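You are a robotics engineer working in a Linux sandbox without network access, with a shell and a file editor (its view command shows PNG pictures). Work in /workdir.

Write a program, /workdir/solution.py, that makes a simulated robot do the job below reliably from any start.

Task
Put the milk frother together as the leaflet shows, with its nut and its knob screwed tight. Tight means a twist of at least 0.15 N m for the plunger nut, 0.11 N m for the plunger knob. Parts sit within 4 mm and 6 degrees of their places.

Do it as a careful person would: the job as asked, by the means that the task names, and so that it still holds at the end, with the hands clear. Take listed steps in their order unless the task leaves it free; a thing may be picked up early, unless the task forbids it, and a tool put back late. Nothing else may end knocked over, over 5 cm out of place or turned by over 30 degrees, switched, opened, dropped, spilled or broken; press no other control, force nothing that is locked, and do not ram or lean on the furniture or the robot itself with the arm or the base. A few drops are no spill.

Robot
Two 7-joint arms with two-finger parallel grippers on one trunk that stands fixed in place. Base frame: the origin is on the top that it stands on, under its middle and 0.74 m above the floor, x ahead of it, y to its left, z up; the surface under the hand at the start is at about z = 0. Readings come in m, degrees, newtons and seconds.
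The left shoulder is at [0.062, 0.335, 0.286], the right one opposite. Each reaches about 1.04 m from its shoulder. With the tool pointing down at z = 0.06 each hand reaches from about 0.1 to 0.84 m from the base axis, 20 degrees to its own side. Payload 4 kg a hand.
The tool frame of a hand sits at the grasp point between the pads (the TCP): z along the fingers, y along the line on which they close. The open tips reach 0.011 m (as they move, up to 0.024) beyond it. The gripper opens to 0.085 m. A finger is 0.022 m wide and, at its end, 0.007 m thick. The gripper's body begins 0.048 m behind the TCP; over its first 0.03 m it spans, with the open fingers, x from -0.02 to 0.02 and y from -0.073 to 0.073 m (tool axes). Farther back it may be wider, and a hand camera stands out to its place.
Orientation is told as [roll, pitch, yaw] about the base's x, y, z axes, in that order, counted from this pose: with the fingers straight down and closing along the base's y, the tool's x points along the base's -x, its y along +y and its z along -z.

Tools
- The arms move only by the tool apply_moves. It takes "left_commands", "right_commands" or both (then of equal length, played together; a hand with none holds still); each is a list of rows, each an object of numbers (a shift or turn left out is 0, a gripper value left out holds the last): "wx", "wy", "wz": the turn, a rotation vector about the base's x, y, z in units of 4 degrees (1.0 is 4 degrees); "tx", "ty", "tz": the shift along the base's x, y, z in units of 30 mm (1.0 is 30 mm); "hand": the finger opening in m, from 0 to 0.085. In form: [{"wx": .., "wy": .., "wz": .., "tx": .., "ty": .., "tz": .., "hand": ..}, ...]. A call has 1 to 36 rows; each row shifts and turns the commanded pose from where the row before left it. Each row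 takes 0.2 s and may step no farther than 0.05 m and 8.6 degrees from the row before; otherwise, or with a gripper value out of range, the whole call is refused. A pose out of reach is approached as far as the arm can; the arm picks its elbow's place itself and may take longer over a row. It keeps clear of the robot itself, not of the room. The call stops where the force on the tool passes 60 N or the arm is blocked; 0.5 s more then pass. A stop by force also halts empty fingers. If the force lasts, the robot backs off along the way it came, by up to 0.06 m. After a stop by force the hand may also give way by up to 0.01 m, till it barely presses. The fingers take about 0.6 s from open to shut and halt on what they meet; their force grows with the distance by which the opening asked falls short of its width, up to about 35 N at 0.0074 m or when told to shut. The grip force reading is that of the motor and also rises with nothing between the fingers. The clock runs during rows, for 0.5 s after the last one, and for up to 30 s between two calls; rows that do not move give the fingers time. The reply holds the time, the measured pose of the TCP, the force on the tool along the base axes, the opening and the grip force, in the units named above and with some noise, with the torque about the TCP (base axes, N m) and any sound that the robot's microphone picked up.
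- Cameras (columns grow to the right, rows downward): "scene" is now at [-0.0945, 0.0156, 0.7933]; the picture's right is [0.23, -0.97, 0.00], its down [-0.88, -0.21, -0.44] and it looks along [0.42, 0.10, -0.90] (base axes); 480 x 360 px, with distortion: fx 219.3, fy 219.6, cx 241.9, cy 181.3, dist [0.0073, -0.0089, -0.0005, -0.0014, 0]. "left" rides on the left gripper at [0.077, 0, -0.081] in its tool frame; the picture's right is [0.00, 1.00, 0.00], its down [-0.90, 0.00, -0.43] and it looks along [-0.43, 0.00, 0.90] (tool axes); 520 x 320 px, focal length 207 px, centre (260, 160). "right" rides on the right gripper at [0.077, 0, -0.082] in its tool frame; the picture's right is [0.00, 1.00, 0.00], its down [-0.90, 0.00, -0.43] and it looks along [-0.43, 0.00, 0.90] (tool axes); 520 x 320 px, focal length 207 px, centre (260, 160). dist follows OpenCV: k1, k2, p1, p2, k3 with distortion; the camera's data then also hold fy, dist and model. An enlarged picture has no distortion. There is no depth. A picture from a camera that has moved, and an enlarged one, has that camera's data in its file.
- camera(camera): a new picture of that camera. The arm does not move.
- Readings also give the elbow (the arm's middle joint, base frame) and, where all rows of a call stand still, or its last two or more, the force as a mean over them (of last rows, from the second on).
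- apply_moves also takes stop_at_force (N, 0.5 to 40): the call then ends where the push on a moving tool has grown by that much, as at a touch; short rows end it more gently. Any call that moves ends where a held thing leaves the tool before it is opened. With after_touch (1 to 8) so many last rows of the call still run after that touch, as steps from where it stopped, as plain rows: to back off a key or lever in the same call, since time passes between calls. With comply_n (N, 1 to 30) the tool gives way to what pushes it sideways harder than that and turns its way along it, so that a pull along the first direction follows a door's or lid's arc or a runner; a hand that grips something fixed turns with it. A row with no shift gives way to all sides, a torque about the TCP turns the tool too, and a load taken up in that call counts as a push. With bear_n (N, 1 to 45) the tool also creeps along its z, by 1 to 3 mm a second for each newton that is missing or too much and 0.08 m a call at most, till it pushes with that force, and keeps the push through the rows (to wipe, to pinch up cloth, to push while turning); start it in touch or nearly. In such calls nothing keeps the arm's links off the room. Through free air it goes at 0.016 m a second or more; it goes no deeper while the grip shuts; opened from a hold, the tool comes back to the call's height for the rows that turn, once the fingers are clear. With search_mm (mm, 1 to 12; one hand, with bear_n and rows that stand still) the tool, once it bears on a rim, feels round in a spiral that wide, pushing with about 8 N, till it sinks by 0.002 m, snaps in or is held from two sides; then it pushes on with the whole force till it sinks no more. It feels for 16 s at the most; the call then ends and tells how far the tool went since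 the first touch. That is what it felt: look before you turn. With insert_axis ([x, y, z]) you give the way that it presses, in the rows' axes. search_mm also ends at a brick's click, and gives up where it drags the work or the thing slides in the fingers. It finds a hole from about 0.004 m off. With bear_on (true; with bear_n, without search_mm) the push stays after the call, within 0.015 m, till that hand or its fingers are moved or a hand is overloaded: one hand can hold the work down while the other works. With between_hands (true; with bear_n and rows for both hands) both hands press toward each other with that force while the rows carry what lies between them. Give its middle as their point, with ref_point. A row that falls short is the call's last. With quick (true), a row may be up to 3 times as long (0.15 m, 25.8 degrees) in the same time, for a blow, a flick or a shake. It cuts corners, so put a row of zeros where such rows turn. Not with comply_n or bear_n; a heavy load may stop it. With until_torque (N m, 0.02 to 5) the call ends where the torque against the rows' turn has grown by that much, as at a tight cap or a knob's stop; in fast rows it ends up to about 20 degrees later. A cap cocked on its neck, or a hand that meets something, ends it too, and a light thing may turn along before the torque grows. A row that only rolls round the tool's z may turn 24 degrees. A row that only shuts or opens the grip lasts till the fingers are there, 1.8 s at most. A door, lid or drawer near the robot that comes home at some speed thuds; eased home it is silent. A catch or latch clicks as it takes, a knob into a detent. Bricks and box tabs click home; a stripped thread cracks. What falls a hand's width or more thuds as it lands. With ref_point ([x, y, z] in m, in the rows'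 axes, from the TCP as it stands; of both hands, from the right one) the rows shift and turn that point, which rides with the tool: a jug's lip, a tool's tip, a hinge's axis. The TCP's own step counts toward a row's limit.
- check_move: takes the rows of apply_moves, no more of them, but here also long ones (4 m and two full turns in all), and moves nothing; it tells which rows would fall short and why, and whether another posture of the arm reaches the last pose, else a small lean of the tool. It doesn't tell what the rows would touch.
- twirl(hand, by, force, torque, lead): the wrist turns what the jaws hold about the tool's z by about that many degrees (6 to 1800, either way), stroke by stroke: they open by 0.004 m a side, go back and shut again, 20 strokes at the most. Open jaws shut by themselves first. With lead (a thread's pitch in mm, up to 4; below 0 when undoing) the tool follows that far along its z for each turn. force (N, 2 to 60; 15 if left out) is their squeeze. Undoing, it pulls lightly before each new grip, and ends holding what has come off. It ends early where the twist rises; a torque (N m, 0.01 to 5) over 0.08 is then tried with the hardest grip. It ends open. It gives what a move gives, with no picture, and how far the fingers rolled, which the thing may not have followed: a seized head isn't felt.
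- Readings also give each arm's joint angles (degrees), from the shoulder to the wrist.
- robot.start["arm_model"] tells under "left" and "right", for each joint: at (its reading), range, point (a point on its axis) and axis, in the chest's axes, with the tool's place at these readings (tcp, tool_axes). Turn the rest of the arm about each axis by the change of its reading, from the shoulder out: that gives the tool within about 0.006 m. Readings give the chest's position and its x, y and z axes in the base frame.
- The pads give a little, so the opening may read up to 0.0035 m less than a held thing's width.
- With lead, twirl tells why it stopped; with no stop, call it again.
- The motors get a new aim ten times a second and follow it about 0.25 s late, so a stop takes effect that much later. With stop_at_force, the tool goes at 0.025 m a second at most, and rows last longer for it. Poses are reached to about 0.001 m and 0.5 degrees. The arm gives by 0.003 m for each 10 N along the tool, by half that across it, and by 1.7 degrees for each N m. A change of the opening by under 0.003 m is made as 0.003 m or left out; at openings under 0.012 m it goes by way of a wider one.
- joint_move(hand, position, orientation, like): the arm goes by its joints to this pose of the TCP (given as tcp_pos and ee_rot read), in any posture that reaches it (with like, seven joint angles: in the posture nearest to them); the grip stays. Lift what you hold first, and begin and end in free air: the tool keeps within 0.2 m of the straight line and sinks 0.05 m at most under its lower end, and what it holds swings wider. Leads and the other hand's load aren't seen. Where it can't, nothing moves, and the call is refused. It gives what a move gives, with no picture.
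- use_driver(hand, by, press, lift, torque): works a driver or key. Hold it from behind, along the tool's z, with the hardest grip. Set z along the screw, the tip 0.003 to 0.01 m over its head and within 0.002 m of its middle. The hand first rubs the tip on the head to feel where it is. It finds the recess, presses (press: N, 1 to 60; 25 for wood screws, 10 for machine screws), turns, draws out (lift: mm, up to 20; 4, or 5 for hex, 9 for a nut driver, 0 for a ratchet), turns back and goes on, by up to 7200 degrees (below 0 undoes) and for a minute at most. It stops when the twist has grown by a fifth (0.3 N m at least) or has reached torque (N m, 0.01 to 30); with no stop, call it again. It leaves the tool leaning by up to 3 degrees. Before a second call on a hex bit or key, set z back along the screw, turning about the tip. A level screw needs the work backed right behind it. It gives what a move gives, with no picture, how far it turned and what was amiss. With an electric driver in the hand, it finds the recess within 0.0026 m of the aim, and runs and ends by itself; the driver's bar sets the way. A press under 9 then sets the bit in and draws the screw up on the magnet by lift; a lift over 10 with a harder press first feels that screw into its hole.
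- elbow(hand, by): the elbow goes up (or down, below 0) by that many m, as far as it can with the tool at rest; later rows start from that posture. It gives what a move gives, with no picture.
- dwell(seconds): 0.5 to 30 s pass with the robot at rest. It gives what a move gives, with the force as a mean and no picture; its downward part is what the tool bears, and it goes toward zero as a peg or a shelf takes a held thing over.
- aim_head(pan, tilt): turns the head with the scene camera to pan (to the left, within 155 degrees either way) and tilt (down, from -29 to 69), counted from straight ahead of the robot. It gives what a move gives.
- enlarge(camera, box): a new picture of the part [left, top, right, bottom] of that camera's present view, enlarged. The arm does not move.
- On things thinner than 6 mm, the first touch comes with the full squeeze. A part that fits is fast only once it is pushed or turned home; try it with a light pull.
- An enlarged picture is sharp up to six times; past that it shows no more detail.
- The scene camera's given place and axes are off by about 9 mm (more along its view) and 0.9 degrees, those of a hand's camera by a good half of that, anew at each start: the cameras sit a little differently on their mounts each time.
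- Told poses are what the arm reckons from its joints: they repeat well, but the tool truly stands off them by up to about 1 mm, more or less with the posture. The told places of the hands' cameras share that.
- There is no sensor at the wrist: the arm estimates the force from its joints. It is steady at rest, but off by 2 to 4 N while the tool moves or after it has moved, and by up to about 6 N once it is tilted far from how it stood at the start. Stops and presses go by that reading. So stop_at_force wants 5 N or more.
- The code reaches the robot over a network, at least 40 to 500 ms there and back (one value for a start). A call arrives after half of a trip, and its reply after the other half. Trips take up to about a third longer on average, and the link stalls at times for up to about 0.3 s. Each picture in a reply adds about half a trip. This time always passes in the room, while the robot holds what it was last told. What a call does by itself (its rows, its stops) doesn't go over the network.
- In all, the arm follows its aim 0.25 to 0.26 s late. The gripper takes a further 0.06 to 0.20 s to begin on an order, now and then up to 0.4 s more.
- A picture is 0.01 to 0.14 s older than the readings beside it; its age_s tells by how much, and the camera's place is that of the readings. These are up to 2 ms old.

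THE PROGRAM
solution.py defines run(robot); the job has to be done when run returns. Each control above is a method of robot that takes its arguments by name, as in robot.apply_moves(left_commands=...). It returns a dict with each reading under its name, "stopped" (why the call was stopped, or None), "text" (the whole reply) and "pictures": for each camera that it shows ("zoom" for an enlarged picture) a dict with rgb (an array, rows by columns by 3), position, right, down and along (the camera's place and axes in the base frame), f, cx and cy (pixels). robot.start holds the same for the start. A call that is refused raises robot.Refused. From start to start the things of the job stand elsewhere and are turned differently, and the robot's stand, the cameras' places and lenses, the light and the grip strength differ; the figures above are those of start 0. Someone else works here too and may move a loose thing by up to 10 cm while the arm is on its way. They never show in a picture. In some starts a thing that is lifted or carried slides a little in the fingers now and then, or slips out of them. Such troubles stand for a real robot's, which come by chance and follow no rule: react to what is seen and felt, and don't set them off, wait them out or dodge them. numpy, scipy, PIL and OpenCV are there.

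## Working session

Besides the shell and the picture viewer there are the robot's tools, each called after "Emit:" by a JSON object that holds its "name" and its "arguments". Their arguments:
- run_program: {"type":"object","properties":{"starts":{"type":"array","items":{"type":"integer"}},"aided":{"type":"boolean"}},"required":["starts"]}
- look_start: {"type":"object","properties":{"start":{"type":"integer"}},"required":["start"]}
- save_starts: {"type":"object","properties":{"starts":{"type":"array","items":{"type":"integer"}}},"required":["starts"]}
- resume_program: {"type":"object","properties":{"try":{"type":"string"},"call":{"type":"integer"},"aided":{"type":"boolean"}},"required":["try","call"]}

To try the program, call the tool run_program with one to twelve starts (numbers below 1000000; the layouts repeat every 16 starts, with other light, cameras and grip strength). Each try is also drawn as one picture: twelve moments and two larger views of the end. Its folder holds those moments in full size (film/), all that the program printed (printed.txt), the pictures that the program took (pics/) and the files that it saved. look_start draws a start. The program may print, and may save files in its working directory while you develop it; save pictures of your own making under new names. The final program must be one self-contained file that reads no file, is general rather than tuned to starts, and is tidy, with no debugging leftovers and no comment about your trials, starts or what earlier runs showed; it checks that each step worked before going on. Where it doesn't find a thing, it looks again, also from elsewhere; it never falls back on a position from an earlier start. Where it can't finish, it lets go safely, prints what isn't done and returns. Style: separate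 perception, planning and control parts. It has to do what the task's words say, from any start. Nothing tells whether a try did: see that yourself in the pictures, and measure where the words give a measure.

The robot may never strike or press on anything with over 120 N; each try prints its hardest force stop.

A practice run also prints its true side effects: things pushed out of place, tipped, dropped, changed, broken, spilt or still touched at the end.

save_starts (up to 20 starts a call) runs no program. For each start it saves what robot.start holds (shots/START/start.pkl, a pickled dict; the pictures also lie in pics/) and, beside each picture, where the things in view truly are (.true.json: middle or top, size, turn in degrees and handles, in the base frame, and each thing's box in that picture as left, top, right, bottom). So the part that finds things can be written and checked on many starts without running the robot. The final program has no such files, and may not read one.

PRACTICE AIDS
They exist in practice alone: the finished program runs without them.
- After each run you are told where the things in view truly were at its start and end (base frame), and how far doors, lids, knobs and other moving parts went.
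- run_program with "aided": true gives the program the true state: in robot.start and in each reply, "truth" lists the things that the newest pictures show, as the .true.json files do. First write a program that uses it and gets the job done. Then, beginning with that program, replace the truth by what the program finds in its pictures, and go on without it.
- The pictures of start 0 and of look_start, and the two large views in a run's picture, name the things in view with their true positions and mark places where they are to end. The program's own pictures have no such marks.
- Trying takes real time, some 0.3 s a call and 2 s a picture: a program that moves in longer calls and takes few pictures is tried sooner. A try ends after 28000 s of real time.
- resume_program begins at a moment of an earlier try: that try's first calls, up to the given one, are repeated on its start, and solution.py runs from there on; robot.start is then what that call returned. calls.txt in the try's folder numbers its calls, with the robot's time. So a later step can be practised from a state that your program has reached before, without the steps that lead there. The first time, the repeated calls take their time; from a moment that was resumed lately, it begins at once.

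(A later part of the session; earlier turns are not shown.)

```bash
cd /workdir && cat src/g_job*
```

```text
# ======================================================================================
# The job
# ======================================================================================

PITCH = 0.001               # of both threads
# Where a hole is felt for, from where it is seen.
NUDGES = np.r_[np.zeros((2, 3)), 0.0012 * heading([0, 180, 90, 270]), 0.0022 * heading([45, 225, 135, 315])]
PRESS = 23.0                # on the wheel, so that it holds about 0.2 N m before it slips round
WEDGE_HEIGHT = 0.0375       # of the TCP over the knob's underside, with the fingertips on its shoulder
KNOB_TWIST = 0.1            # the least that the wrist reads of the twist of a tight knob at rest (N m)


class Job:
    def __init__(self, robot):
        self.rig = Rig(robot)
        self.scene, self.planner, self.lookout = self.rig.scene, self.rig.planner, Lookout(self.rig)
        self.arm = self.held = self.grasp = None       # the arm, the part free in its hand, its pose there

    def steps(self):
        """What is to be done, in the leaflet's order."""
        yield 'find the parts', self.find_parts
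        yield 'put the plunger into the jug', lambda: self.fit(PLUNGER, self.into_jug)
        for name in (COARSE, SPACER, FINE, NUT):
            yield f'put the {name} on the rod', lambda name=name: self.fit(name, self.onto_rod)
        yield 'screw the nut tight', self.screw_nut
        yield 'put the plunger back into the jug', lambda: self.fit(LOADED, self.into_jug)
        yield 'put the lid on', lambda: self.fit(LID, self.onto_rod)
        yield 'screw the knob on tight', self.screw_knob

    def find_parts(self):
        for arm in self.rig.arms.values():
            arm.go(shifted(arm.pose, (0.36 - origin(arm.pose)[2]) * UP))
        self.lookout.survey()
        for side in SIDES:
            if side not in self.lookout.sides:
                self.lookout.calibrate(side)

    # ---------------------------------------------------------------- Taking and putting down

    def best_pick(self, name, sides):
        place = self.scene.things[name]
        return self.planner.pick(sides, name, place) or self.planner.pick(SIDES, name, place)

    def approach(self, name, sides):
        """Bring a hand to where it is ready to take a loose part; return it with its plan."""
        for detours in range(8):
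            place = self.lookout.whereabouts(name)
            plan = self.best_pick(name, sides)
            if plan is None:
                arm = self.lookout.visit(origin(place), TRAVEL_HEIGHT)
                if arm is None:
                    self.lookout.doubt(name)
                elif name in self.scene.things:
                    self.lookout.inspect(arm, name)
                continue
            arm = self.rig.begin(plan, f'reach the {name}')
            arm.grip(PARTS[name].as_it_lies(place).width + FINGER_ROOM)
            self.lookout.glance(arm.camera, origin(place), 0.3)
            if name not in self.scene.things or length(origin(self.scene.things[name]) - origin(place)) > 0.025:
                continue
            arm.go(plan.stations[1])
            if self.lookout.inspect(arm, name):
                plan = self.planner.pick([arm.side], name, self.scene.things[name], near=arm.pose)
                if plan is not None and plan.cost < (self.best_pick(name, sides) or plan).cost + 3 + 6 * detours:
                    foreseen = arm.chain.follow(route(*plan.stations[:2]), plan.joints)[0][-1]
                    if np.abs(foreseen - arm.joints)[[2, 4, 6]].max() < 45 + 15 * detours:
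                        return arm, plan
            arm.go(raised(arm.pose))
        raise Trouble(f'no way was found to take the {name}')

    def take(self, arm, name, place, stations):
        """Shut the hand on a part and lift it."""
        part = PARTS[name].as_it_lies(place)
        above, ready, tool = stations
        if abs(arm.opening - part.width - FINGER_ROOM) > 0.005:
            arm.grip(part.width + FINGER_ROOM)
        arm.settle(ready, backed(tool, 0.015))
        reached = arm.reach(tool)
        if reached:
            arm.grip(SHUT)
        if not (reached and arm.holds(part)):
            self.planner.failed_grasps.append(tool)
            raise Trouble(f'the hand missed the {name}' if reached else f'something is in the way to the {name}')
        self.arm, self.held, self.grasp = arm, part, np.linalg.inv(arm.pose) @ place
        self.lookout.forget(name)
        arm.go(ready, above, step=0.015)
        self.check_grasp()

    def check_grasp(self):
        self.grasp = self.lookout.see_grasp(self.arm, self.held, self.grasp)
        if self.held.reversible and self.grasp[2, 2] > 0:
            self.grasp = turned(self.grasp, 180 * self.grasp[:3, 0], carry(self.grasp, [self.held.middle * UP])[0])

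    def well_held(self):
        """Whether the part is held the way to fit it, and not merely by its end."""
        deep = carry(self.grasp, [self.held.grip * UP])[0, 2] < FINGERTIP + 0.004
        return self.held is PARTS[self.held.name] and deep and angle(self.grasp[:3, 2], -UP) <= self.held.lean

    def pick(self, name, sides):
        """Take a loose part in one of these hands. If it lies badly for that, it is first stood on the board."""
        for _ in range(6):
            if self.held is None:
                arm, plan = self.approach(name, sides)
                self.take(arm, name, self.scene.things[name], plan.stations)
            if self.well_held() and self.arm.side in sides:
                return self.arm
            self.set_down()
        raise Trouble(f'the {name} could not be taken straight')

    def set_down(self, *wished):
        """Stand the held part on the board, at the spot wished for if it can be."""
        arm, part = self.arm, self.held
        choices = [spot[None] for spot in wished] + [self.planner.free_spots(0.18)[:12:2], self.planner.free_spots(0.3)]
        plans = (self.planner.set_down(arm.side, part, self.grasp, spots) for spots in choices)
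        plan = next(filter(None, plans), None)
        self.rig.begin(plan, f'put the {part.name} down')
        tool = plan.stations[1]
        arm.go(shifted(tool, 0.04 * UP))
        arm.lower(tool)
        spot = origin(tool @ self.grasp) * FLAT
        self.lookout.know(part.name, upright(spot + self.scene.ground(spot) * UP))
        self.held = None
        arm.withdraw()

    # ---------------------------------------------------------------- Fitting

    def fit(self, name, put):
        """Take a part, unless it is in its place already, put it there and see that it is there."""
        if name in self.lookout.leads or self.held is not None:
            arm = self.pick(name, self.planner.fitters(PARTS[name]) or SIDES)
            put(arm)
            self.held = None
            if angle(arm.pose[:3, 2], -UP) > 12 or not self.lookout.in_place(arm, name):
                self.lookout.lose(name)
        if name in self.lookout.leads:
            raise Trouble(f'the {name} is not in its place')

    def go_to_jug(self, part):
        """Go to where the camera sees past a held part to the jug; return that pose."""
        for _ in range(4):
            self.rig.begin(self.planner.fitting(self.arm.side, part, self.grasp), f'fit the {part.name}')
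            if part.name == KNOB:
                tip = origin(self.scene.things[PLUNGER]) + ROD_LENGTH * UP
                self.arm.wind_to(-WRIST_END)
                self.arm.go(aimed(self.arm.pose, tip, ROD_IN_VIEW))
            if self.lookout.see_jug(self.arm):
                return self.arm.pose
        raise Trouble('the jug does not stay in its place')

    def tool_for(self, foot):
        """The tool pose, turned as little as may be, that has the held part upright at that place."""
        self.check_grasp()
        if not self.well_held():
            raise Trouble(f'the {self.held.name} has moved in the fingers')
        return pose(foot, axes(UP, (self.arm.pose @ self.grasp)[:3, 0])) @ np.linalg.inv(self.grasp)

    def into_jug(self, arm):
        for nudge in NUDGES:
            self.go_to_jug(self.held)
            floor = origin(self.scene.things[JUG]) + JUG_FLOOR * UP
            tool = self.tool_for(floor + nudge)
            arm.settle(shifted(tool, (RIM_HEIGHT + 0.03) * UP), shifted(tool, RIM_HEIGHT * UP))
            arm.lower(tool)
            if origin(arm.pose)[2] < origin(tool)[2] + 0.015:
                arm.release()
                arm.go(raised(arm.pose), aimed(tool, floor + ROD_LENGTH * UP, ROD_IN_VIEW))
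                return
            arm.go(raised(arm.pose, self.held.name))
        raise Trouble(f'the {self.held.name} does not go down into the jug')

    def start_on_rod(self, arm):
        """Set the held part's bore over the rod's tip; return the pose from which the rod was seen."""
        outlook = self.go_to_jug(self.held)
        for nudge in NUDGES:
            tip = self.lookout.see_rod_in_jug(arm) + ROD_LENGTH * UP
            tool = self.tool_for(tip + nudge)
            arm.settle(shifted(tool, 0.02 * UP), shifted(tool, 0.003 * UP))
            arm.touch(shifted(tool, -0.009 * UP))
            if origin(arm.pose)[2] < origin(tool)[2] - 0.003:
                return outlook
            arm.go(shifted(tool, 0.02 * UP), outlook)
        raise Trouble(f'the {self.held.name} does not go onto the rod')

    def onto_rod(self, arm):
        """Take a part down the rod and through the middle of the jug's mouth, and let it slide to its seat."""
        outlook = self.start_on_rod(arm)
        start = arm.pose
        mouth = shifted(start, origin(self.scene.things[JUG]) + (RIM_HEIGHT + 0.006) * UP - origin(start @ self.grasp))
        arm.touch(mouth, 0.005)
        for nudge in NUDGES:
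            arm.touch(shifted(mouth, nudge), 0.005)
            arm.touch(shifted(mouth, nudge - 0.023 * UP), 0.002)
            if origin(arm.pose)[2] < origin(mouth)[2] - 0.0105:
                arm.release()
                arm.go(shifted(start, 0.03 * UP), outlook)
                return
        raise Trouble(f'the {self.held.name} does not go into the jug')

    # ---------------------------------------------------------------- The nut

    def out_of_jug(self, side):
        for _ in range(4):
            plan = self.planner.pick([side], LOADED, self.scene.things[PLUNGER])
            arm = self.rig.begin(plan, 'reach the rod')
            arm.grip(PARTS[LOADED].width + FINGER_ROOM)
            if self.lookout.see_jug(arm):
                before = origin(self.scene.things[PLUNGER])
                foot = self.lookout.see_rod_in_jug(arm)
                self.take(arm, LOADED, upright(foot), shifted(plan.stations, foot - before))
                return
        raise Trouble('the jug does not stay in its place')

    def hands_to_plunger(self):
        """Stand the plunger where both hands get at it; return the hand above it and the other hand's plan."""
        for _ in range(4):
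            if self.held is not None:
                self.set_down()
            out = LOADED in self.lookout.leads
            pair = self.planner.two_hands(origin(self.lookout.whereabouts(LOADED))) if out else None
            if pair is None:
                side, spot = self.planner.workplace(self.scene.things[LOADED if out else PLUNGER])
                if out:
                    self.pick(LOADED, [side])
                else:
                    self.out_of_jug(side)
                self.set_down(spot)
                continue
            before = origin(self.scene.things[LOADED])
            self.rig.begin(pair[1], 'reach the nut')
            top = self.rig.start(self.planner.twirl(pair[0].side, before, past=True), 'reach the rod')
            self.lookout.glance(top.camera, before, 0.3)
            if LOADED in self.scene.things and self.lookout.inspect(top, LOADED):
                shift = origin(self.scene.things[LOADED]) - before
                if length(shift) < 0.008:
                    return top, replace(pair[1], stations=shifted(pair[1].stations, shift))
        raise Trouble('the plunger could not be stood where both hands get at it')

    def screw_nut(self):
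        """One hand holds the nut while the other turns the rod up through it; then the nut is turned tight."""
        top, wrench = self.hands_to_plunger()
        side = self.rig.arms[wrench.side]
        _, ready, at_nut = wrench.stations[:3]
        foot = origin(self.scene.things[LOADED])
        side.grip(PARTS[NUT].width + FINGER_ROOM)
        side.go(ready)
        nut = self.lookout.see_from_side(side, NUT, foot + (SEATS[NUT] + NUT_THREAD / 2) * UP, 0.004, 0.004)
        side.settle(shifted(at_nut, nut - foot - (SEATS[NUT] + NUT_THREAD) * UP))
        self.grip_nut(side)
        self.run_nut_down(top, side, foot)
        self.turn_nut_tight(top, side, foot)
        top.withdraw()
        side.go(ready, wrench.stations[0])

    def grip_nut(self, arm):
        arm.grip(SHUT)
        if not arm.holds(PARTS[NUT]):
            raise Trouble('the hand missed the nut')

    def run_nut_down(self, top, side, foot):
        """The sieves rise with each stroke until they meet the nut."""
        top.grip(0.016)
        top.wind_to(WRIST_END)
        foot = self.lookout.see_rod(top, foot)
        tool = pose(foot + (ROD_LENGTH - 0.004) * UP, axes(-UP, top.pose[:3, 0]))
        top.settle(backed(tool, 0.04), tool)
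        fine, idle = foot + SEATS[FINE] * UP, 0
        for _ in range(14):
            top.grip(SHUT)
            top.spin(2 * WRIST_END, PITCH * 2 * WRIST_END / 360)
            top.grip(0.016)
            before, fine = fine, self.lookout.see_from_side(side, FINE, fine, 0.002, 0.002)
            idle = idle + 1 if fine[2] - before[2] < PITCH / 3 else 0
            if idle >= 2 and self.lookout.nut_gap(side, fine) < 0.0015:
                return
            top.wind_to(WRIST_END)
        raise Trouble('the nut does not run down its thread')

    def turn_nut_tight(self, top, side, foot):
        """The rod is pressed down so that the wheel holds on the board. The nut is tight when it turns that along."""
        top.go(backed(top.pose, 0.045))
        top.grip(SHUT)
        side.touch(shifted(side.pose, -(NUT_THREAD + 0.002) * UP), 0.001)
        side.grip(PARTS[NUT].width + 0.01)
        foot = self.lookout.see_rod(top, foot)
        top.settle(shifted(pose(foot, top.pose[:3, :3]), (ROD_LENGTH + FINGERTIP + 0.002) * UP))
        start, slipped = side.pose, 0.0
        with top.pressing(PRESS, top.upthrust()):
            bearing = self.lookout.see_mesh(top, foot)
            for _ in range(10):
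                self.grip_nut(side)
                arc = turned(side.pose, np.linspace(0, -WRENCH_TURN, 7)[:, None] * UP, foot)
                side.move(rows_along(arc))
                side.grip(PARTS[NUT].width + 0.01)
                side.settle(*arc[::-3], start)
                before, bearing = bearing, self.lookout.see_mesh(top, foot)
                slipped += (before - bearing + 45) % 90 - 45
                if slipped > 45:
                    break
        if slipped < 20:
            raise Trouble('the nut does not get tight')

    # ---------------------------------------------------------------- The knob

    def start_knob(self, arm):
        outlook = self.start_on_rod(arm)
        self.held = None
        self.turn_knob(arm)
        arm.go(raised(arm.pose), outlook)

    def turn_knob(self, arm):
        """One stroke. A light push keeps the plunger from turning along."""
        arm.grip(SHUT)
        arm.sink(0.002)
        arm.wind_to(WRIST_END, -PITCH * 2 * WRIST_END / 360)
        arm.release()

    def turn_knob_tight(self, arm, knob):
        """The fingertips press on the knob's shoulder, so that the wheel holds in the jug; tell whether it is tight."""
        arm.settle(pose(knob + WEDGE_HEIGHT * UP, axes(-UP, arm.pose[:3, 0])))
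        unloaded = arm.upthrust()
        arm.grip(SHUT)
        with arm.pressing(PRESS, unloaded):
            arm.spin(-45, step=5)
            twist, gripped = arm.twist(), arm.holds(PARTS[KNOB])
            arm.grip(PARTS[KNOB].width + 0.012)
        return gripped and twist - arm.twist() > KNOB_TWIST

    def screw_knob(self):
        """The knob sinks with each stroke until it is on its seat."""
        self.fit(KNOB, self.start_knob)
        arm, part = self.arm, PARTS[KNOB]
        self.go_to_jug(part)
        arm.grip(part.width + 0.012)
        knob, heights = self.lookout.see_knob(arm), []
        while knob is not None and len(heights) < 16:
            heights.append(knob[2] - origin(self.scene.things[PLUNGER])[2] - SEATS[KNOB])
            if len(heights) < 4 or heights[-3] - heights[-1] > 0.7 * PITCH or heights[-1] > 0.002:
                tool = pose(knob + (part.grip - part.reach + FINGERTIP) * UP, axes(-UP, arm.pose[:3, 0]))
                arm.settle(backed(tool, 0.035 * (len(heights) == 1)), tool)
                self.turn_knob(arm)
            elif self.turn_knob_tight(arm, knob):
                arm.withdraw()
                return
            knob = self.lookout.see_knob_round(arm, knob)
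        arm.withdraw()
        self.lookout.lose(KNOB)
        raise Trouble('the knob does not get tight')

    # ---------------------------------------------------------------- Trouble

    def let_go(self):
        """Put down what is held, take both hands out of the way and see where the jug stands."""
        if self.held is not None and self.arm.holds(self.held):
            with reported():
                self.arm.go(raised(self.arm.pose, self.held.name))
                self.set_down()
        for arm in sorted(self.rig.arms.values(), key=lambda arm: -origin(arm.pose)[2]):
            with reported():
                arm.withdraw()
        if self.held is not None and not self.arm.holds(self.held):
            self.lookout.lose(self.held.name)
            self.held = None
        with reported():
            self.rig.retire()

    def attempt(self, task, step):
        for _ in range(6):
            with reported(f'Trying to {task}: '):
                step()
                return True
            self.let_go()
        return False


@contextmanager
def reported(preface=''):
    try:
        yield
    except Trouble as trouble:
        print(f'{preface}{trouble}')


def run(robot):
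    job = Job(robot)
    steps = list(job.steps())
    while steps and job.attempt(*steps[0]):
        del steps[0]
    print('Not done: ' + '; '.join(task for task, _ in steps) if steps else 'The frother is put together.')
```

```bash
cd /workdir && cat src/d_planning*
```

```text
# ======================================================================================
# Planning
# ======================================================================================

SIDES = ('left', 'right')
FINGERTIP, OPEN_FINGERTIP = 0.024, 0.011    # beyond the TCP, with the fingers nearly shut and wide open
PAD_HALF_WIDTH = 0.011
FINGER_ROOM = 0.02          # how much wider than a part the fingers open
READY = 0.085               # how far back from a part the hand looks at it
ROD_IN_VIEW = (0.035, 0.04, 0.11)       # where, in the tool frame, no held part hides the rod's tip
WRENCH_SLOPE, WRENCH_TURN = 32.0, 25.0  # of the hand that takes the nut from the side
WRIST_END = 162.0           # strokes of the wrist go from minus this to plus this
TRAVEL_HEIGHT = 0.24
CEILING = 0.775             # shelves may hang above this
JOINT_SPEED = 17.0
IMPOSSIBLE = 500.0          # plans are costed in seconds; this much rules one out
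MAST = [(0, 0, 0.02, 0.06), (0, 0, 0.06, 0.055)] + [
    (-0.125 * (z - 0.1), 0, z, 0.035) for z in np.arange(0.1, 0.85, 0.04)]


def hand_balls(opening):
    """Balls (x, y, z, radius in the tool frame) that fill the hand and wrist."""
    y = opening / 2
    tips = [(x, s * (y + 0.005), 0.016, 0.008) for x in (-0.004, 0.004) for s in (-1, 1)]
    fingers = [(0, s * (y + out), z, radius) for s in (-1, 1)
               for out, z, radius in ((0.007, -0.002, 0.012), (0.016, -0.025, 0.017))]
    body = [(0, across, -0.062, 0.022) for across in (-0.052, -0.026, 0, 0.026, 0.052)]
    camera = [(0.078, 0, -0.092, 0.024)] + [(0.055, s, -0.15, 0.024) for s in (-0.025, 0.025)]
    wrist = [(0, 0, -z, radius) for z, radius in ((0.108, 0.042), (0.15, 0.048), (0.19, 0.048), (0.23, 0.048),
                                                  (0.27, 0.058), (0.31, 0.058))]
    return np.array(tips + fingers + body + camera + wrist)


def rolling(balls):
    """Balls that cover these at any roll of the tool."""
    rolls = pose(0 * UP, rotation(np.arange(60, 360, 60)[:, None] * UP))
    return np.concatenate([balls, *balls_at(rolls, balls[length(balls[:, :2]) > 0.04])])


def straight_grasp(part):
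    """The pose in the tool frame of a part that is held along its axis."""
    return pose((FINGERTIP - part.reach + part.grip) * UP, TOOL_DOWN)


def held_balls(part, grasp):
    """The hand's balls, and small ones on the outside of a part that has this pose in the tool frame."""
    points = [radius * heading(bearing) + height * UP
              for radius, bottom, top in part.drums for height in np.arange(bottom, top, 0.05)
              for bearing in np.arange(0, 360, 45 if radius > 0.02 else 120)]
    return np.r_[hand_balls(part.width), np.c_[carry(grasp, points), np.full(len(points), 0.002)]]


def balls_at(poses, balls):
    centres = carry(poses, balls[:, :3])
    return np.concatenate([centres, np.broadcast_to(balls[:, 3:], centres.shape[:-1] + (1,))], -1)


def gap(balls, others):
    """Least distance from each set of balls to the others."""
    row = balls.reshape(-1, 4)
    pieces = np.array_split(row, 1 + len(row) * len(others) // 500_000)
    nearest = np.concatenate([(cdist(piece[:, :3], others[:, :3]) - others[:, 3]).min(1) for piece in pieces])
    return (nearest - row[:, 3]).reshape(balls.shape[:-1]).min(-1)


def shortfall(room, wanted, least=0.0):
    """The cost of having less room than is wanted."""
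    share = np.clip((wanted - room) / (wanted - least), 0, None)
    return 20 * share ** 2 + IMPOSSIBLE * (share > 1)


class Chain:
    """The kinematics of one arm."""

    def __init__(self, start, side):
        model = start['arm_model'][side]
        chest = pose(start['chest position'], np.array(start['chest axes']).T)
        self.at, self.limits = np.array(model['at']), np.array(model['range'])
        self.points = carry(chest, model['point'])
        self.axes = unit(model['axis']) @ chest[:3, :3].T
        self.tool = chest @ pose(model['tcp'], np.array(model['tool_axes']).T)
        self.foot = self.points[0] * FLAT
        self.column = np.array([(*self.foot[:2], z, 0.055) for z in np.linspace(0.03, self.points[1, 2], 7)])

    def forward(self, joints):
        """Tool poses, joint places and joint axes for these joint angles."""
        spins = rotation((joints - self.at)[..., None] * self.axes)
        steps = pose(self.points - (spins @ self.points[..., None])[..., 0], spins)
        link, points, directions = np.eye(4), [], []
        for index in range(7):
            link = link @ steps[..., index, :, :]
            points.append(link[..., :3, :3] @ self.points[index] + origin(link))
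            directions.append(link[..., :3, :3] @ self.axes[index])
        return link @ self.tool, np.stack(points, -2), np.stack(directions, -2)

    def inverse(self, targets, joints, rounds, moving=1.0):
        """The least change of the moving joints that reaches the targets, and whether it does."""
        for _ in range(rounds):
            tools, points, directions = self.forward(joints)
            miss = np.concatenate([origin(targets) - origin(tools),
                                   0.3 * np.radians(turn_between(tools, targets))], -1)
            sweep = np.cross(directions, origin(tools)[..., None, :] - points)
            effect = np.swapaxes(np.concatenate([sweep, 0.3 * directions], -1), -1, -2) * moving
            back = np.swapaxes(effect, -1, -2)
            step = (back @ np.linalg.solve(effect @ back + 1e-4 * np.eye(6), miss[..., None]))[..., 0]
            joints = joints + np.degrees(step) / np.maximum(1, 2 * np.abs(step).max(-1, keepdims=True))
        return joints, length(miss) < 0.002

    def postures(self, targets, swivels, present):
        """Postures that reach the targets, elbow up or like the present one, each with its target's index."""
        wrists = origin(backed(targets, 0.31)) - self.foot
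        bearings = np.degrees(np.arctan2(wrists[:, 1], wrists[:, 0])) * self.axes[0, 2]
        seeds = np.array([(-swivel, 20, swivel, 100, 0, bend, roll)
                          for swivel in swivels for bend in (60, -50) for roll in (-90, 90)], float)
        index = np.repeat(np.arange(len(targets)), len(seeds))
        joints = np.tile(seeds, (len(targets), 1))
        joints[:, 0] += bearings[index]
        if abs(present[2]) > 20:
            index, joints = np.r_[index, :len(targets)], np.r_[joints, [present] * len(targets)]
        joints, reached = self.inverse(targets[index], joints, 20, np.array([1, 1, 0, 1, 1, 1, 1]))
        joints = (joints + 180) % 360 - 180
        good = reached & (self.slack(joints) > 0) & (np.abs(joints[:, 0]) < 150)
        _, first = np.unique(np.c_[index, np.round(joints / 5)][good], axis=0, return_index=True)
        return joints[good][first], index[good][first]

    def follow(self, routes, joints):
        """The postures that the arm goes through along each route, and whether it gets through."""
        path, through = [], True
        for stage in range(routes.shape[-3]):
            joints, reached = self.inverse(routes[..., stage, :, :], joints, 3)
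            path.append(joints)
            through = through & reached
        return np.stack(path, -2), through

    def legs(self, start, end):
        """Postures on the even way to another, so close that the tool strays and sinks little between them."""
        path = np.linspace(start, end, 21)
        points = origin(self.forward(path)[0])
        stray = cdist(points, np.linspace(points[0], points[-1], 21)).min(1).max()
        if stray < 0.16 and points[:, 2].min() > points[[0, -1], 2].min() - 0.035:
            return []
        middle = path[5 + np.argmax(np.minimum(np.abs(path[5:16, 5]), 25) - np.abs(np.linspace(-1, 1, 11)))]
        return [*self.legs(start, middle), middle, *self.legs(middle, end)]

    def wrist(self, joints):
        """The last joint's angle, counted about the tool's z."""
        return joints[..., 6] * np.sign(dot(self.axes[6], self.tool[:3, 2]))

    def strokes(self, tool, joints):
        """The postures that the arm goes through as its wrist turns a downward tool from end to end."""
        joints = self.inverse(tool, joints, 10)[0]
        turns = np.linspace(0, self.wrist(joints) + np.array([-WRIST_END, WRIST_END]), 20).T
        return self.follow(turned(tool, turns[..., None] * UP, origin(tool)), np.stack([joints] * 2))[0].reshape(-1, 7)

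    def slack(self, joints):
        """Degrees left to the nearest joint limit, straight elbow or straight wrist."""
        limits = np.minimum(joints - self.limits[:, 0], self.limits[:, 1] - joints).min(-1)
        return np.minimum(limits, np.minimum(joints[..., 3] - 12, np.abs(joints[..., 5]) - 8))

    def balls(self, joints, hand):
        """Balls that fill the hand, the forearm and the upper arm."""
        tools, points, _ = self.forward(joints)
        shoulder, elbow, wrist = points[..., 1, :], points[..., 3, :], points[..., 5, :]
        links = [end + share * (elbow - end) for end in (wrist, shoulder) for share in np.linspace(0.15, 1, 6)]
        links = np.stack(links, -2)
        links = np.concatenate([links, np.full(links.shape[:-1] + (1,), 0.055)], -1)
        return np.concatenate([balls_at(tools, hand), links], -2)


class Scene:
    """What is known of the table: the loose things, the board and the big things at the back."""

    def __init__(self):
        self.things = {}
        self.board = self.backdrop = self.walls = None

    def lay_out(self, board, backdrop, robot):
        """No wall stands between the bare stretches of the table and the robot's balls."""
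        self.board, self.backdrop = board, backdrop
        beside = robot[:, None, :3] + (robot[:, None, 3:] + 0.06) * heading(np.arange(0, 360, 45))
        self.walls = ConvexHull(np.r_[backdrop.bare, beside.reshape(-1, 3)][:, :2]).equations

    def ground(self, points):
        return BOARD_TOP * (self.board.outside(points) < 0)

    def room_to_things(self, balls, ignore=()):
        points, room = balls[..., :3], np.ones(balls.shape[:-1])
        for name, place in self.things.items():
            if name in ignore:
                continue
            drums = [(0, *drum) for drum in PARTS[name].drums] + [HANDLE] * (name == JUG)
            local = (points - origin(place)) @ place[:3, :3]
            for offset, radius, bottom, top in drums:
                excess = np.stack([np.hypot(local[..., 0] - offset, local[..., 1]) - radius,
                                   np.abs(local[..., 2] - (bottom + top) / 2) - (top - bottom) / 2], -1)
                room = np.minimum(room, outside_box(excess))
        return (room - balls[..., 3]).min(-1)

    def room_to_backdrop(self, balls):
        """The leaflet, and whatever else hides much of the table, is taken to lean back from its foot."""
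        height = balls[..., 2]
        room = np.maximum(0.49 * height - 0.87 * self.backdrop.depth(balls), height - 0.28)
        return (room - 1.4 * balls[..., 3]).min(-1)

    def room_to_walls(self, balls):
        return -(balls[..., :2] @ self.walls[:, :2].T + self.walls[:, 2] + balls[..., 3:]).max((-1, -2))

    def risk(self, balls, ignore=()):
        """The cost of passing through these sets of balls, one path for each leading index."""
        bulk = balls[..., balls.reshape(-1, *balls.shape[-2:])[0, :, 3] > 0.01, :]
        cost = shortfall(self.room_to_things(balls, ignore).min(-1), 0.02, -0.002)
        cost += shortfall((bulk[..., 2] - bulk[..., 3] - self.ground(bulk[..., :3])).min((-1, -2)), 0.008, -0.004)
        cost += shortfall(CEILING - (bulk[..., 2] + bulk[..., 3]).max((-1, -2)), 0.012)
        cost += shortfall(self.room_to_backdrop(bulk).min(-1), 0.03, -0.015)
        cost += shortfall(gap(balls, np.array(MAST)).min(-1), 0.03, -0.005)
        return cost + shortfall(self.room_to_walls(bulk).min(-1), 0.055, 0.02)


def spun_round(tools, pivots, step=15):
    """Tool poses at every turn about the vertical through their pivots, along a new first axis."""
    turns = np.arange(0, 360, step)[:, None] * UP
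    return turned(tools, turns.reshape(-1, *(1,) * (tools.ndim - 2), 3), pivots)


def aimed(tools, point, spot):
    """Tool poses shifted so that the point lies at that spot of the tool's frame."""
    return shifted(tools, point - carry(tools, [spot])[..., 0, :])


def raised(tools, name=None):
    """Tool poses lifted to where the hand, with that part in it, passes over everything."""
    height = TRAVEL_HEIGHT + 0.07 * (name in (PLUNGER, LOADED))
    return shifted(tools, np.maximum(height - origin(tools)[..., 2:], 0) * UP)


def total_cost(plans):
    return sum(plan.cost for plan in plans)


def grasps(part, place, floor):
    """Tool poses that take a part across its axis, and their costs. The rows differ in how far aside the pads are."""
    axis = place[:3, 2]
    level = np.cross(UP, axis) if abs(axis[2]) < 0.9999 else np.array([0.0, 1.0, 0.0])
    facing = axes(-axis, np.cross(axis, level))
    spin, lean = (grid.ravel() for grid in np.meshgrid(np.arange(0, 360, 15), np.arange(-180, 180, 5)))
    frames = facing @ rotation(spin[:, None] * UP) @ rotation(lean[:, None] * [0, 1, 0])
    x, y, z = np.moveaxis(frames, -1, 0)
    lean = np.minimum(np.abs(lean), 180 - np.abs(lean)) if part.reversible else np.abs(lean)

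    # A slanted pad takes the part nearer to its low corner, which stays off the floor or the disc.
    centre = origin(place) + part.grip * axis
    normal, depth = (axis, part.grip - part.disc) if part.disc else (UP, centre[2] - floor - 0.0005)
    slant, dodge = x @ normal, np.array([[0], [-0.006], [0.006]]) * (part.radius < 0.014)
    aside = np.clip(0.012 * slant + dodge, -0.006, 0.006)
    sag = PAD_HALF_WIDTH * np.abs(slant) - aside * slant + (part.width / 2 + 0.012) * np.abs(y @ normal)
    reach = np.minimum(np.maximum(part.reach, 0.0001 * lean), (depth - 0.001 - sag) / np.maximum(-z @ normal, 0.1))
    fingertip = np.interp(part.width, (0.05, 0.085), (FINGERTIP, OPEN_FINGERTIP))
    tools = pose(centre + aside[..., None] * x + (reach - fingertip)[..., None] * z, frames)
    costs = (lean / 3 + (15 if part is PARTS[part.name] else 150) * (lean > part.lean) + 600 * np.abs(dodge)
             + 1000 * np.maximum(part.reach - reach, 0) + IMPOSSIBLE * (reach <= -0.0006))
    usable = (angle(z, -UP) < 68) & (reach[0] > -0.0006) & ((lean > 15) | (lean % 10 == 0))
    if part.disc:
        usable &= lean <= 35
    return tools[:, usable], costs[:, usable]


@dataclass
class Plan:
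    side: str
    stations: np.ndarray    # the poses that the tool goes through
    joints: np.ndarray      # the posture at the first of them
    via: np.ndarray         # a posture on the way there, or None
    swept: np.ndarray       # balls that cover the arm on its way there and along the route
    cost: float


class Planner:
    """Chooses where and how the arms go, from their present postures."""

    def __init__(self, scene, arms):
        self.scene, self.arms = scene, arms
        self.failed_grasps = []

    def other(self, side):
        return self.arms['left' if side == 'right' else 'right']

    def transfers(self, side, ends, hand, ignore, past):
        """Ways by the joints to each of these postures: straight, with the elbow more bent, shoulder first and last.

        Returns, for each way, the posture halfway, the swept balls and the cost.
        """
        chain, joints, shoulder = self.arms[side].chain, self.arms[side].joints, np.arange(7) == 0
        halfway = [(joints + ends) / 2 + bend * (np.arange(7) == 3) for bend in (0, 15, 35)]
        vias = np.stack([*halfway, np.where(shoulder, ends, joints), np.where(shoulder, joints, ends)], 1)
        corners, share = vias[:, :, None], np.linspace(0.2, 1, 5)[:, None]
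        legs = [joints + share * (corners - joints), corners + share * (ends[:, None, None] - corners)]
        swept = chain.balls(np.concatenate(legs, 2), hand)
        costs = (self.scene.risk(swept, ignore) + [0, 6, 9, 6, 6]
                 + shortfall(self.scene.room_to_things(swept).min(-1), 0.025, 0.005)
                 + shortfall(gap(swept, self.other(side).chain.column).min(-1), 0.07, 0.04))
        return vias, swept, costs + (shortfall(gap(swept, self.other(side).balls()).min(-1), 0.05) if past else 0)

    def cheapest(self, sides, stations, costs, hand, ignore=(), swivels=(0,), extra=None, past=False):
        """The best of many routes, for one of these arms that goes by its joints to the route's start.

        `extra` adds costs by first postures and swept balls. With `past`, the other arm stays where it is.
        """
        stations = np.stack(np.broadcast_arrays(*stations)).reshape(len(stations), -1, 4, 4)
        if stations.shape[1] == 0:
            return None
        routes = route(*stations)
        balls = balls_at(routes, hand)
        costs = np.ravel(costs) + self.scene.risk(balls, ignore)
        plans = []
        for side in sides:
            chain, joints, column = self.arms[side].chain, self.arms[side].joints, self.other(side).chain.column
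            rough = (costs + shortfall(gap(balls, chain.column).min(-1), 0.06, 0.025)
                     + shortfall(gap(balls, column).min(-1), 0.09, 0.04))
            short = np.argsort(rough)[:min(150, np.sum(rough < IMPOSSIBLE))]
            starts, index = chain.postures(routes[short, 0], swivels, joints) if len(short) else ([], [])
            if not len(index):
                continue
            index = short[index]
            paths, through = chain.follow(routes[index], starts)
            swept = chain.balls(paths, hand)
            totals = (rough[index] + self.scene.risk(swept, ignore) + IMPOSSIBLE * ~through
                      + shortfall(gap(swept, column).min(-1), 0.07, 0.04)
                      + shortfall(chain.slack(paths).min(-1), 14, 2)
                      + np.abs(starts - joints).max(-1) / JOINT_SPEED + np.abs(starts[:, 2]) / 30
                      + 15 * (starts[:, 5] < 0) + (0 if extra is None else extra(starts, swept)))
            few = np.argsort(totals)[:24]
            vias, swings, tolls = self.transfers(side, starts[few], hand, ignore, past)
            rank, way = np.unravel_index(np.argmin(totals[few, None] + tolls), tolls.shape)
            best = few[rank]
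            plans.append(Plan(side, stations[:, index[best]], starts[best], vias[rank, way] if way else None,
                              np.r_[swings[rank, way], swept[best]].reshape(-1, 4), totals[best] + tolls[rank, way]))
        return min((plan for plan in plans if plan.cost < IMPOSSIBLE), key=lambda plan: plan.cost, default=None)

    def rest(self, side, avoid):
        """A place, high up and near the arm's own foot, where it waits clear of the given balls."""
        foot, hand = self.arms[side].chain.foot, hand_balls(self.arms[side].opening)
        places = np.array([foot + reach * heading(np.sign(foot[1]) * bearing) + height * UP
                           for bearing in (-50, -30, -10, 15, 35) for reach in (0.27, 0.36) for height in (0.3, 0.36)])
        return self.cheapest([side], [spun_round(pose(places, TOOL_DOWN), places, 60)], 0, hand, past=True,
                             extra=lambda _, swept: shortfall(gap(swept[:, -1], avoid), 0.13, 0.01))

    def look(self, sides, point, height):
        """A pose at that height from which the hand's camera looks down on a point."""
        tools = np.stack([aimed(pose(point, TOOL_DOWN), point, (ahead, 0, height - point[2]))
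                          for ahead in (0.05, -0.02, -0.1)])
        return self.cheapest(sides, [spun_round(tools, point, 30)], np.tile([0, 1, 5], 12), hand_balls(0.085))

    def peer(self, sides):
        """A pose from which an empty hand looks down into the jug."""
        tip = origin(self.scene.things[JUG]) + (JUG_FLOOR + ROD_LENGTH) * UP
        return self.cheapest(sides, [spun_round(aimed(pose(tip, TOOL_DOWN), tip, ROD_IN_VIEW), tip, 30)], 0,
                             hand_balls(0.085))

    def calibration(self, side):
        """Poses from which the hand's camera sees the jug's rim: from opposite sides, near and far, and abreast."""
        rim = origin(self.scene.things[JUG]) + RIM_HEIGHT * UP
        stations = [spun_round(aimed(pose(rim, rotation(yaw * UP) @ TOOL_DOWN), rim, spot), rim)
                    for yaw, *spot in ((0, 0.05, 0, 0.19), (0, 0.045, 0, 0.08), (90, 0.045, 0.05, 0.1),
                                       (90, 0.045, -0.05, 0.1), (180, 0.045, 0, 0.08), (180, 0.05, 0, 0.19))]
        return self.cheapest([side], stations, 0, hand_balls(0.085))

    def pick(self, sides, name, place, near=None):
        """Stations: above the part, ready to take it, at it. With `near`, the hand is about ready at that pose."""
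        part = PARTS[name].as_it_lies(place)
        on_table = origin(place)[2] + lowest(part, place[:3, 2]) < BOARD_TOP / 2
        tools, costs = grasps(part, place, 0 if on_table else BOARD_TOP)
        hand, ignore = hand_balls(part.width + FINGER_ROOM), (name, PLUNGER) if name == LOADED else (name,)
        tips = balls_at(tools, hand[:4])
        low = tips[..., 2] - tips[..., 3] < BOARD_TOP
        costs += 2000 * on_table * (low * np.clip(0.012 - self.scene.board.outside(tips[..., :3]), 0, None)).max(-1)
        for failed in self.failed_grasps:
            costs += 15 * (length(tips[..., None, :3] - carry(failed, hand[:4, :3])).min(-1).max(-1) < 0.005)
        best = np.argmin(costs + shortfall(self.scene.room_to_things(tips, ignore), 0.008, -0.002), 0)
        tools, costs = tools[best, range(len(best))], costs[best, range(len(best))]
        ready = backed(tools, READY)
        if near is not None:
            costs += IMPOSSIBLE * ((length(turn_between(near, ready)) > 32)
                                   | (length(origin(near) - origin(ready)) > 0.05))
        return self.cheapest(sides, [raised(ready, name), ready, tools], costs, hand, ignore)

    def free_spots(self, reach):
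        """Level places up to so far along the board that have room for a part, the roomiest first."""
        spots = carry(self.scene.board.place, [(along, across, 0) for along in np.arange(-reach, reach + 0.01, 0.03)
                                               for across in (-0.06, 0, 0.06)])
        spots = spots[np.abs(self.scene.board.outside(spots) - 0.01) > 0.048]
        spots[:, 2] = self.scene.ground(spots)
        room = self.scene.room_to_things(np.c_[spots + 0.005 * UP, np.zeros(len(spots))][:, None], (LOADED,))
        return spots[np.argsort(-room)[:np.sum(room > 0.05)]]

    def set_down(self, side, part, grasp, spots):
        """Stations: above a spot, the held part on it as upright as the hand allows, the hand drawn back."""
        tool = np.linalg.inv(grasp)
        lean = angle(tool[:3, 2], -UP)
        tilts = np.array([tilt for tilt in part.drops if lean - part.slant < tilt <= lean or tilt > 100])
        frames = rotation(tilts[:, None] * unit(np.cross(UP, tool[:3, 2]) + 1e-6 * FLAT))
        places = pose(spots[:, None] - lowest(part, frames[..., 2])[:, None] * UP, frames)
        tools = spun_round(places @ tool, origin(places), 20)
        stations = [raised(tools, part.name), tools, raised(backed(tools, READY), part.name)]
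        costs = np.broadcast_to(tilts * (1 + (tilts > 25)), tools.shape[:-2])
        return self.cheapest([side], stations, costs, held_balls(part, grasp), (part.name,))

    def fitting(self, side, part, grasp):
        """Stations: where the camera sees past the held part to the jug, the part over its place, the part in it."""
        jug = origin(self.scene.things[JUG])
        if part.name in (PLUNGER, LOADED):
            mouth, spot, depth = jug + RIM_HEIGHT * UP, (0.05, 0.08, 0.2), RIM_HEIGHT - JUG_FLOOR
        else:
            mouth, spot, depth = jug + (JUG_FLOOR + ROD_LENGTH) * UP, ROD_IN_VIEW, 0.005 if part.name == KNOB else 0.06
        tools = spun_round(upright(mouth) @ np.linalg.inv(grasp), mouth)
        hand = held_balls(part, grasp)
        stations = [aimed(tools, mouth, spot), shifted(tools, 0.02 * UP), shifted(tools, -depth * UP)]
        if part.name == KNOB:
            return self.cheapest_for_strokes(side, stations, hand, PARTS)
        return self.cheapest([side], stations, 0, hand, PARTS)

    def fitters(self, part):
        """The arms that get at the jug well with a part that they hold straight."""
        plans = list(filter(None, (self.fitting(side, part, straight_grasp(part)) for side in self.arms)))
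        return [plan.side for plan in plans if plan.cost < min(plan.cost for plan in plans) + 20]

    def cheapest_for_strokes(self, side, stations, hand, ignore, past=False):
        """The best route for an arm whose wrist then goes to and fro, which also swings the elbow."""
        plan = self.cheapest([side], stations, 0, rolling(hand), ignore, past=past,
                             extra=lambda starts, _: np.abs(starts[:, 6]) / 8)
        if plan is None:
            return None
        chain = self.arms[side].chain
        swept = chain.balls(chain.strokes(plan.stations[-1], plan.joints), hand)
        cost = plan.cost + self.scene.risk(swept, ignore)
        return replace(plan, swept=np.r_[plan.swept, swept.reshape(-1, 4)], cost=cost) if cost < IMPOSSIBLE else None

    def twirl(self, side, foot, past=False):
        """Stations for a hand that turns the rod from above: over it, at it."""
        tools = spun_round(pose(foot + (ROD_LENGTH - 0.004) * UP, TOOL_DOWN), foot, 60)
        return self.cheapest_for_strokes(side, [shifted(tools, 0.11 * UP), tools], hand_balls(0.02), (LOADED,), past)

    def wrench(self, top, foot):
        """Stations for the other hand, which comes from the side to the nut, turns it and leaves."""
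        chain, hand = self.arms[top.side].chain, rolling(hand_balls(0.02))
        waiting, working = (chain.balls(chain.inverse(tool, top.joints, 10)[0], hand) for tool in top.stations)
        elbows = chain.balls(chain.strokes(top.stations[-1], top.joints)[4::5], hand[:0])
        working = np.r_[working, elbows.reshape(-1, 4)]

        def crowding(_, swept):
            low = swept[..., 0, 2] < 0.1
            return shortfall(np.where(low, gap(swept, working), gap(swept, waiting)).min(-1), 0.04, 0.015)

        nut = foot + (SEATS[NUT] + NUT_THREAD + PARTS[NUT].grip + 0.002) * UP
        level = axes(heading(0.0) * np.cos(np.radians(WRENCH_SLOPE)) - UP * np.sin(np.radians(WRENCH_SLOPE)), -UP)
        tools = spun_round(backed(pose(nut, level), FINGERTIP - 0.007), nut, 5)
        ready, ends = backed(tools, 0.06), turned(tools, -WRENCH_TURN * UP, nut)
        stations = [raised(backed(tools, 0.13)), ready, tools, between(tools, ends, 2)[:, 0], ends, tools, ready]
        return self.cheapest([self.other(top.side).side], stations, 0, hand_balls(PARTS[NUT].width + FINGER_ROOM),
                             (LOADED,), (-50, -25, 0, 25, 50), crowding)

    def two_hands(self, foot):
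        """Plans for a hand on the rod and a hand on the nut, with the plunger standing there."""
        tops = [self.twirl(side, foot) for side in self.arms]
        pairs = [(top, self.wrench(top, foot)) for top in tops if top is not None]
        return min((pair for pair in pairs if pair[1] is not None), key=total_cost, default=None)

    def workplace(self, place):
        """An arm to carry the plunger from that place, and a spot where both hands get at it well."""
        picks = list(filter(None, (self.pick([side], LOADED, place) for side in self.arms)))
        best, least = None, np.inf
        for spot in sorted(self.free_spots(0.3), key=lambda spot: -spot[2]):
            pair = self.two_hands(spot)
            work = np.inf if pair is None else total_cost(pair) + 10 * (spot[2] < BOARD_TOP)
            for pick in picks if work < least else ():
                tools = spun_round(shifted(pick.stations[-1], spot - origin(place)), spot, 20)
                put = self.cheapest([pick.side], [raised(tools, LOADED), tools], 0, hand_balls(0.02), (LOADED,))
                if put is not None and work + pick.cost + put.cost < least:
                    best, least = (pick.side, spot), work + pick.cost + put.cost
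            if least < 25:
                break
        if best is None:
            raise Trouble('there is no room to screw the nut down')
        return best
```

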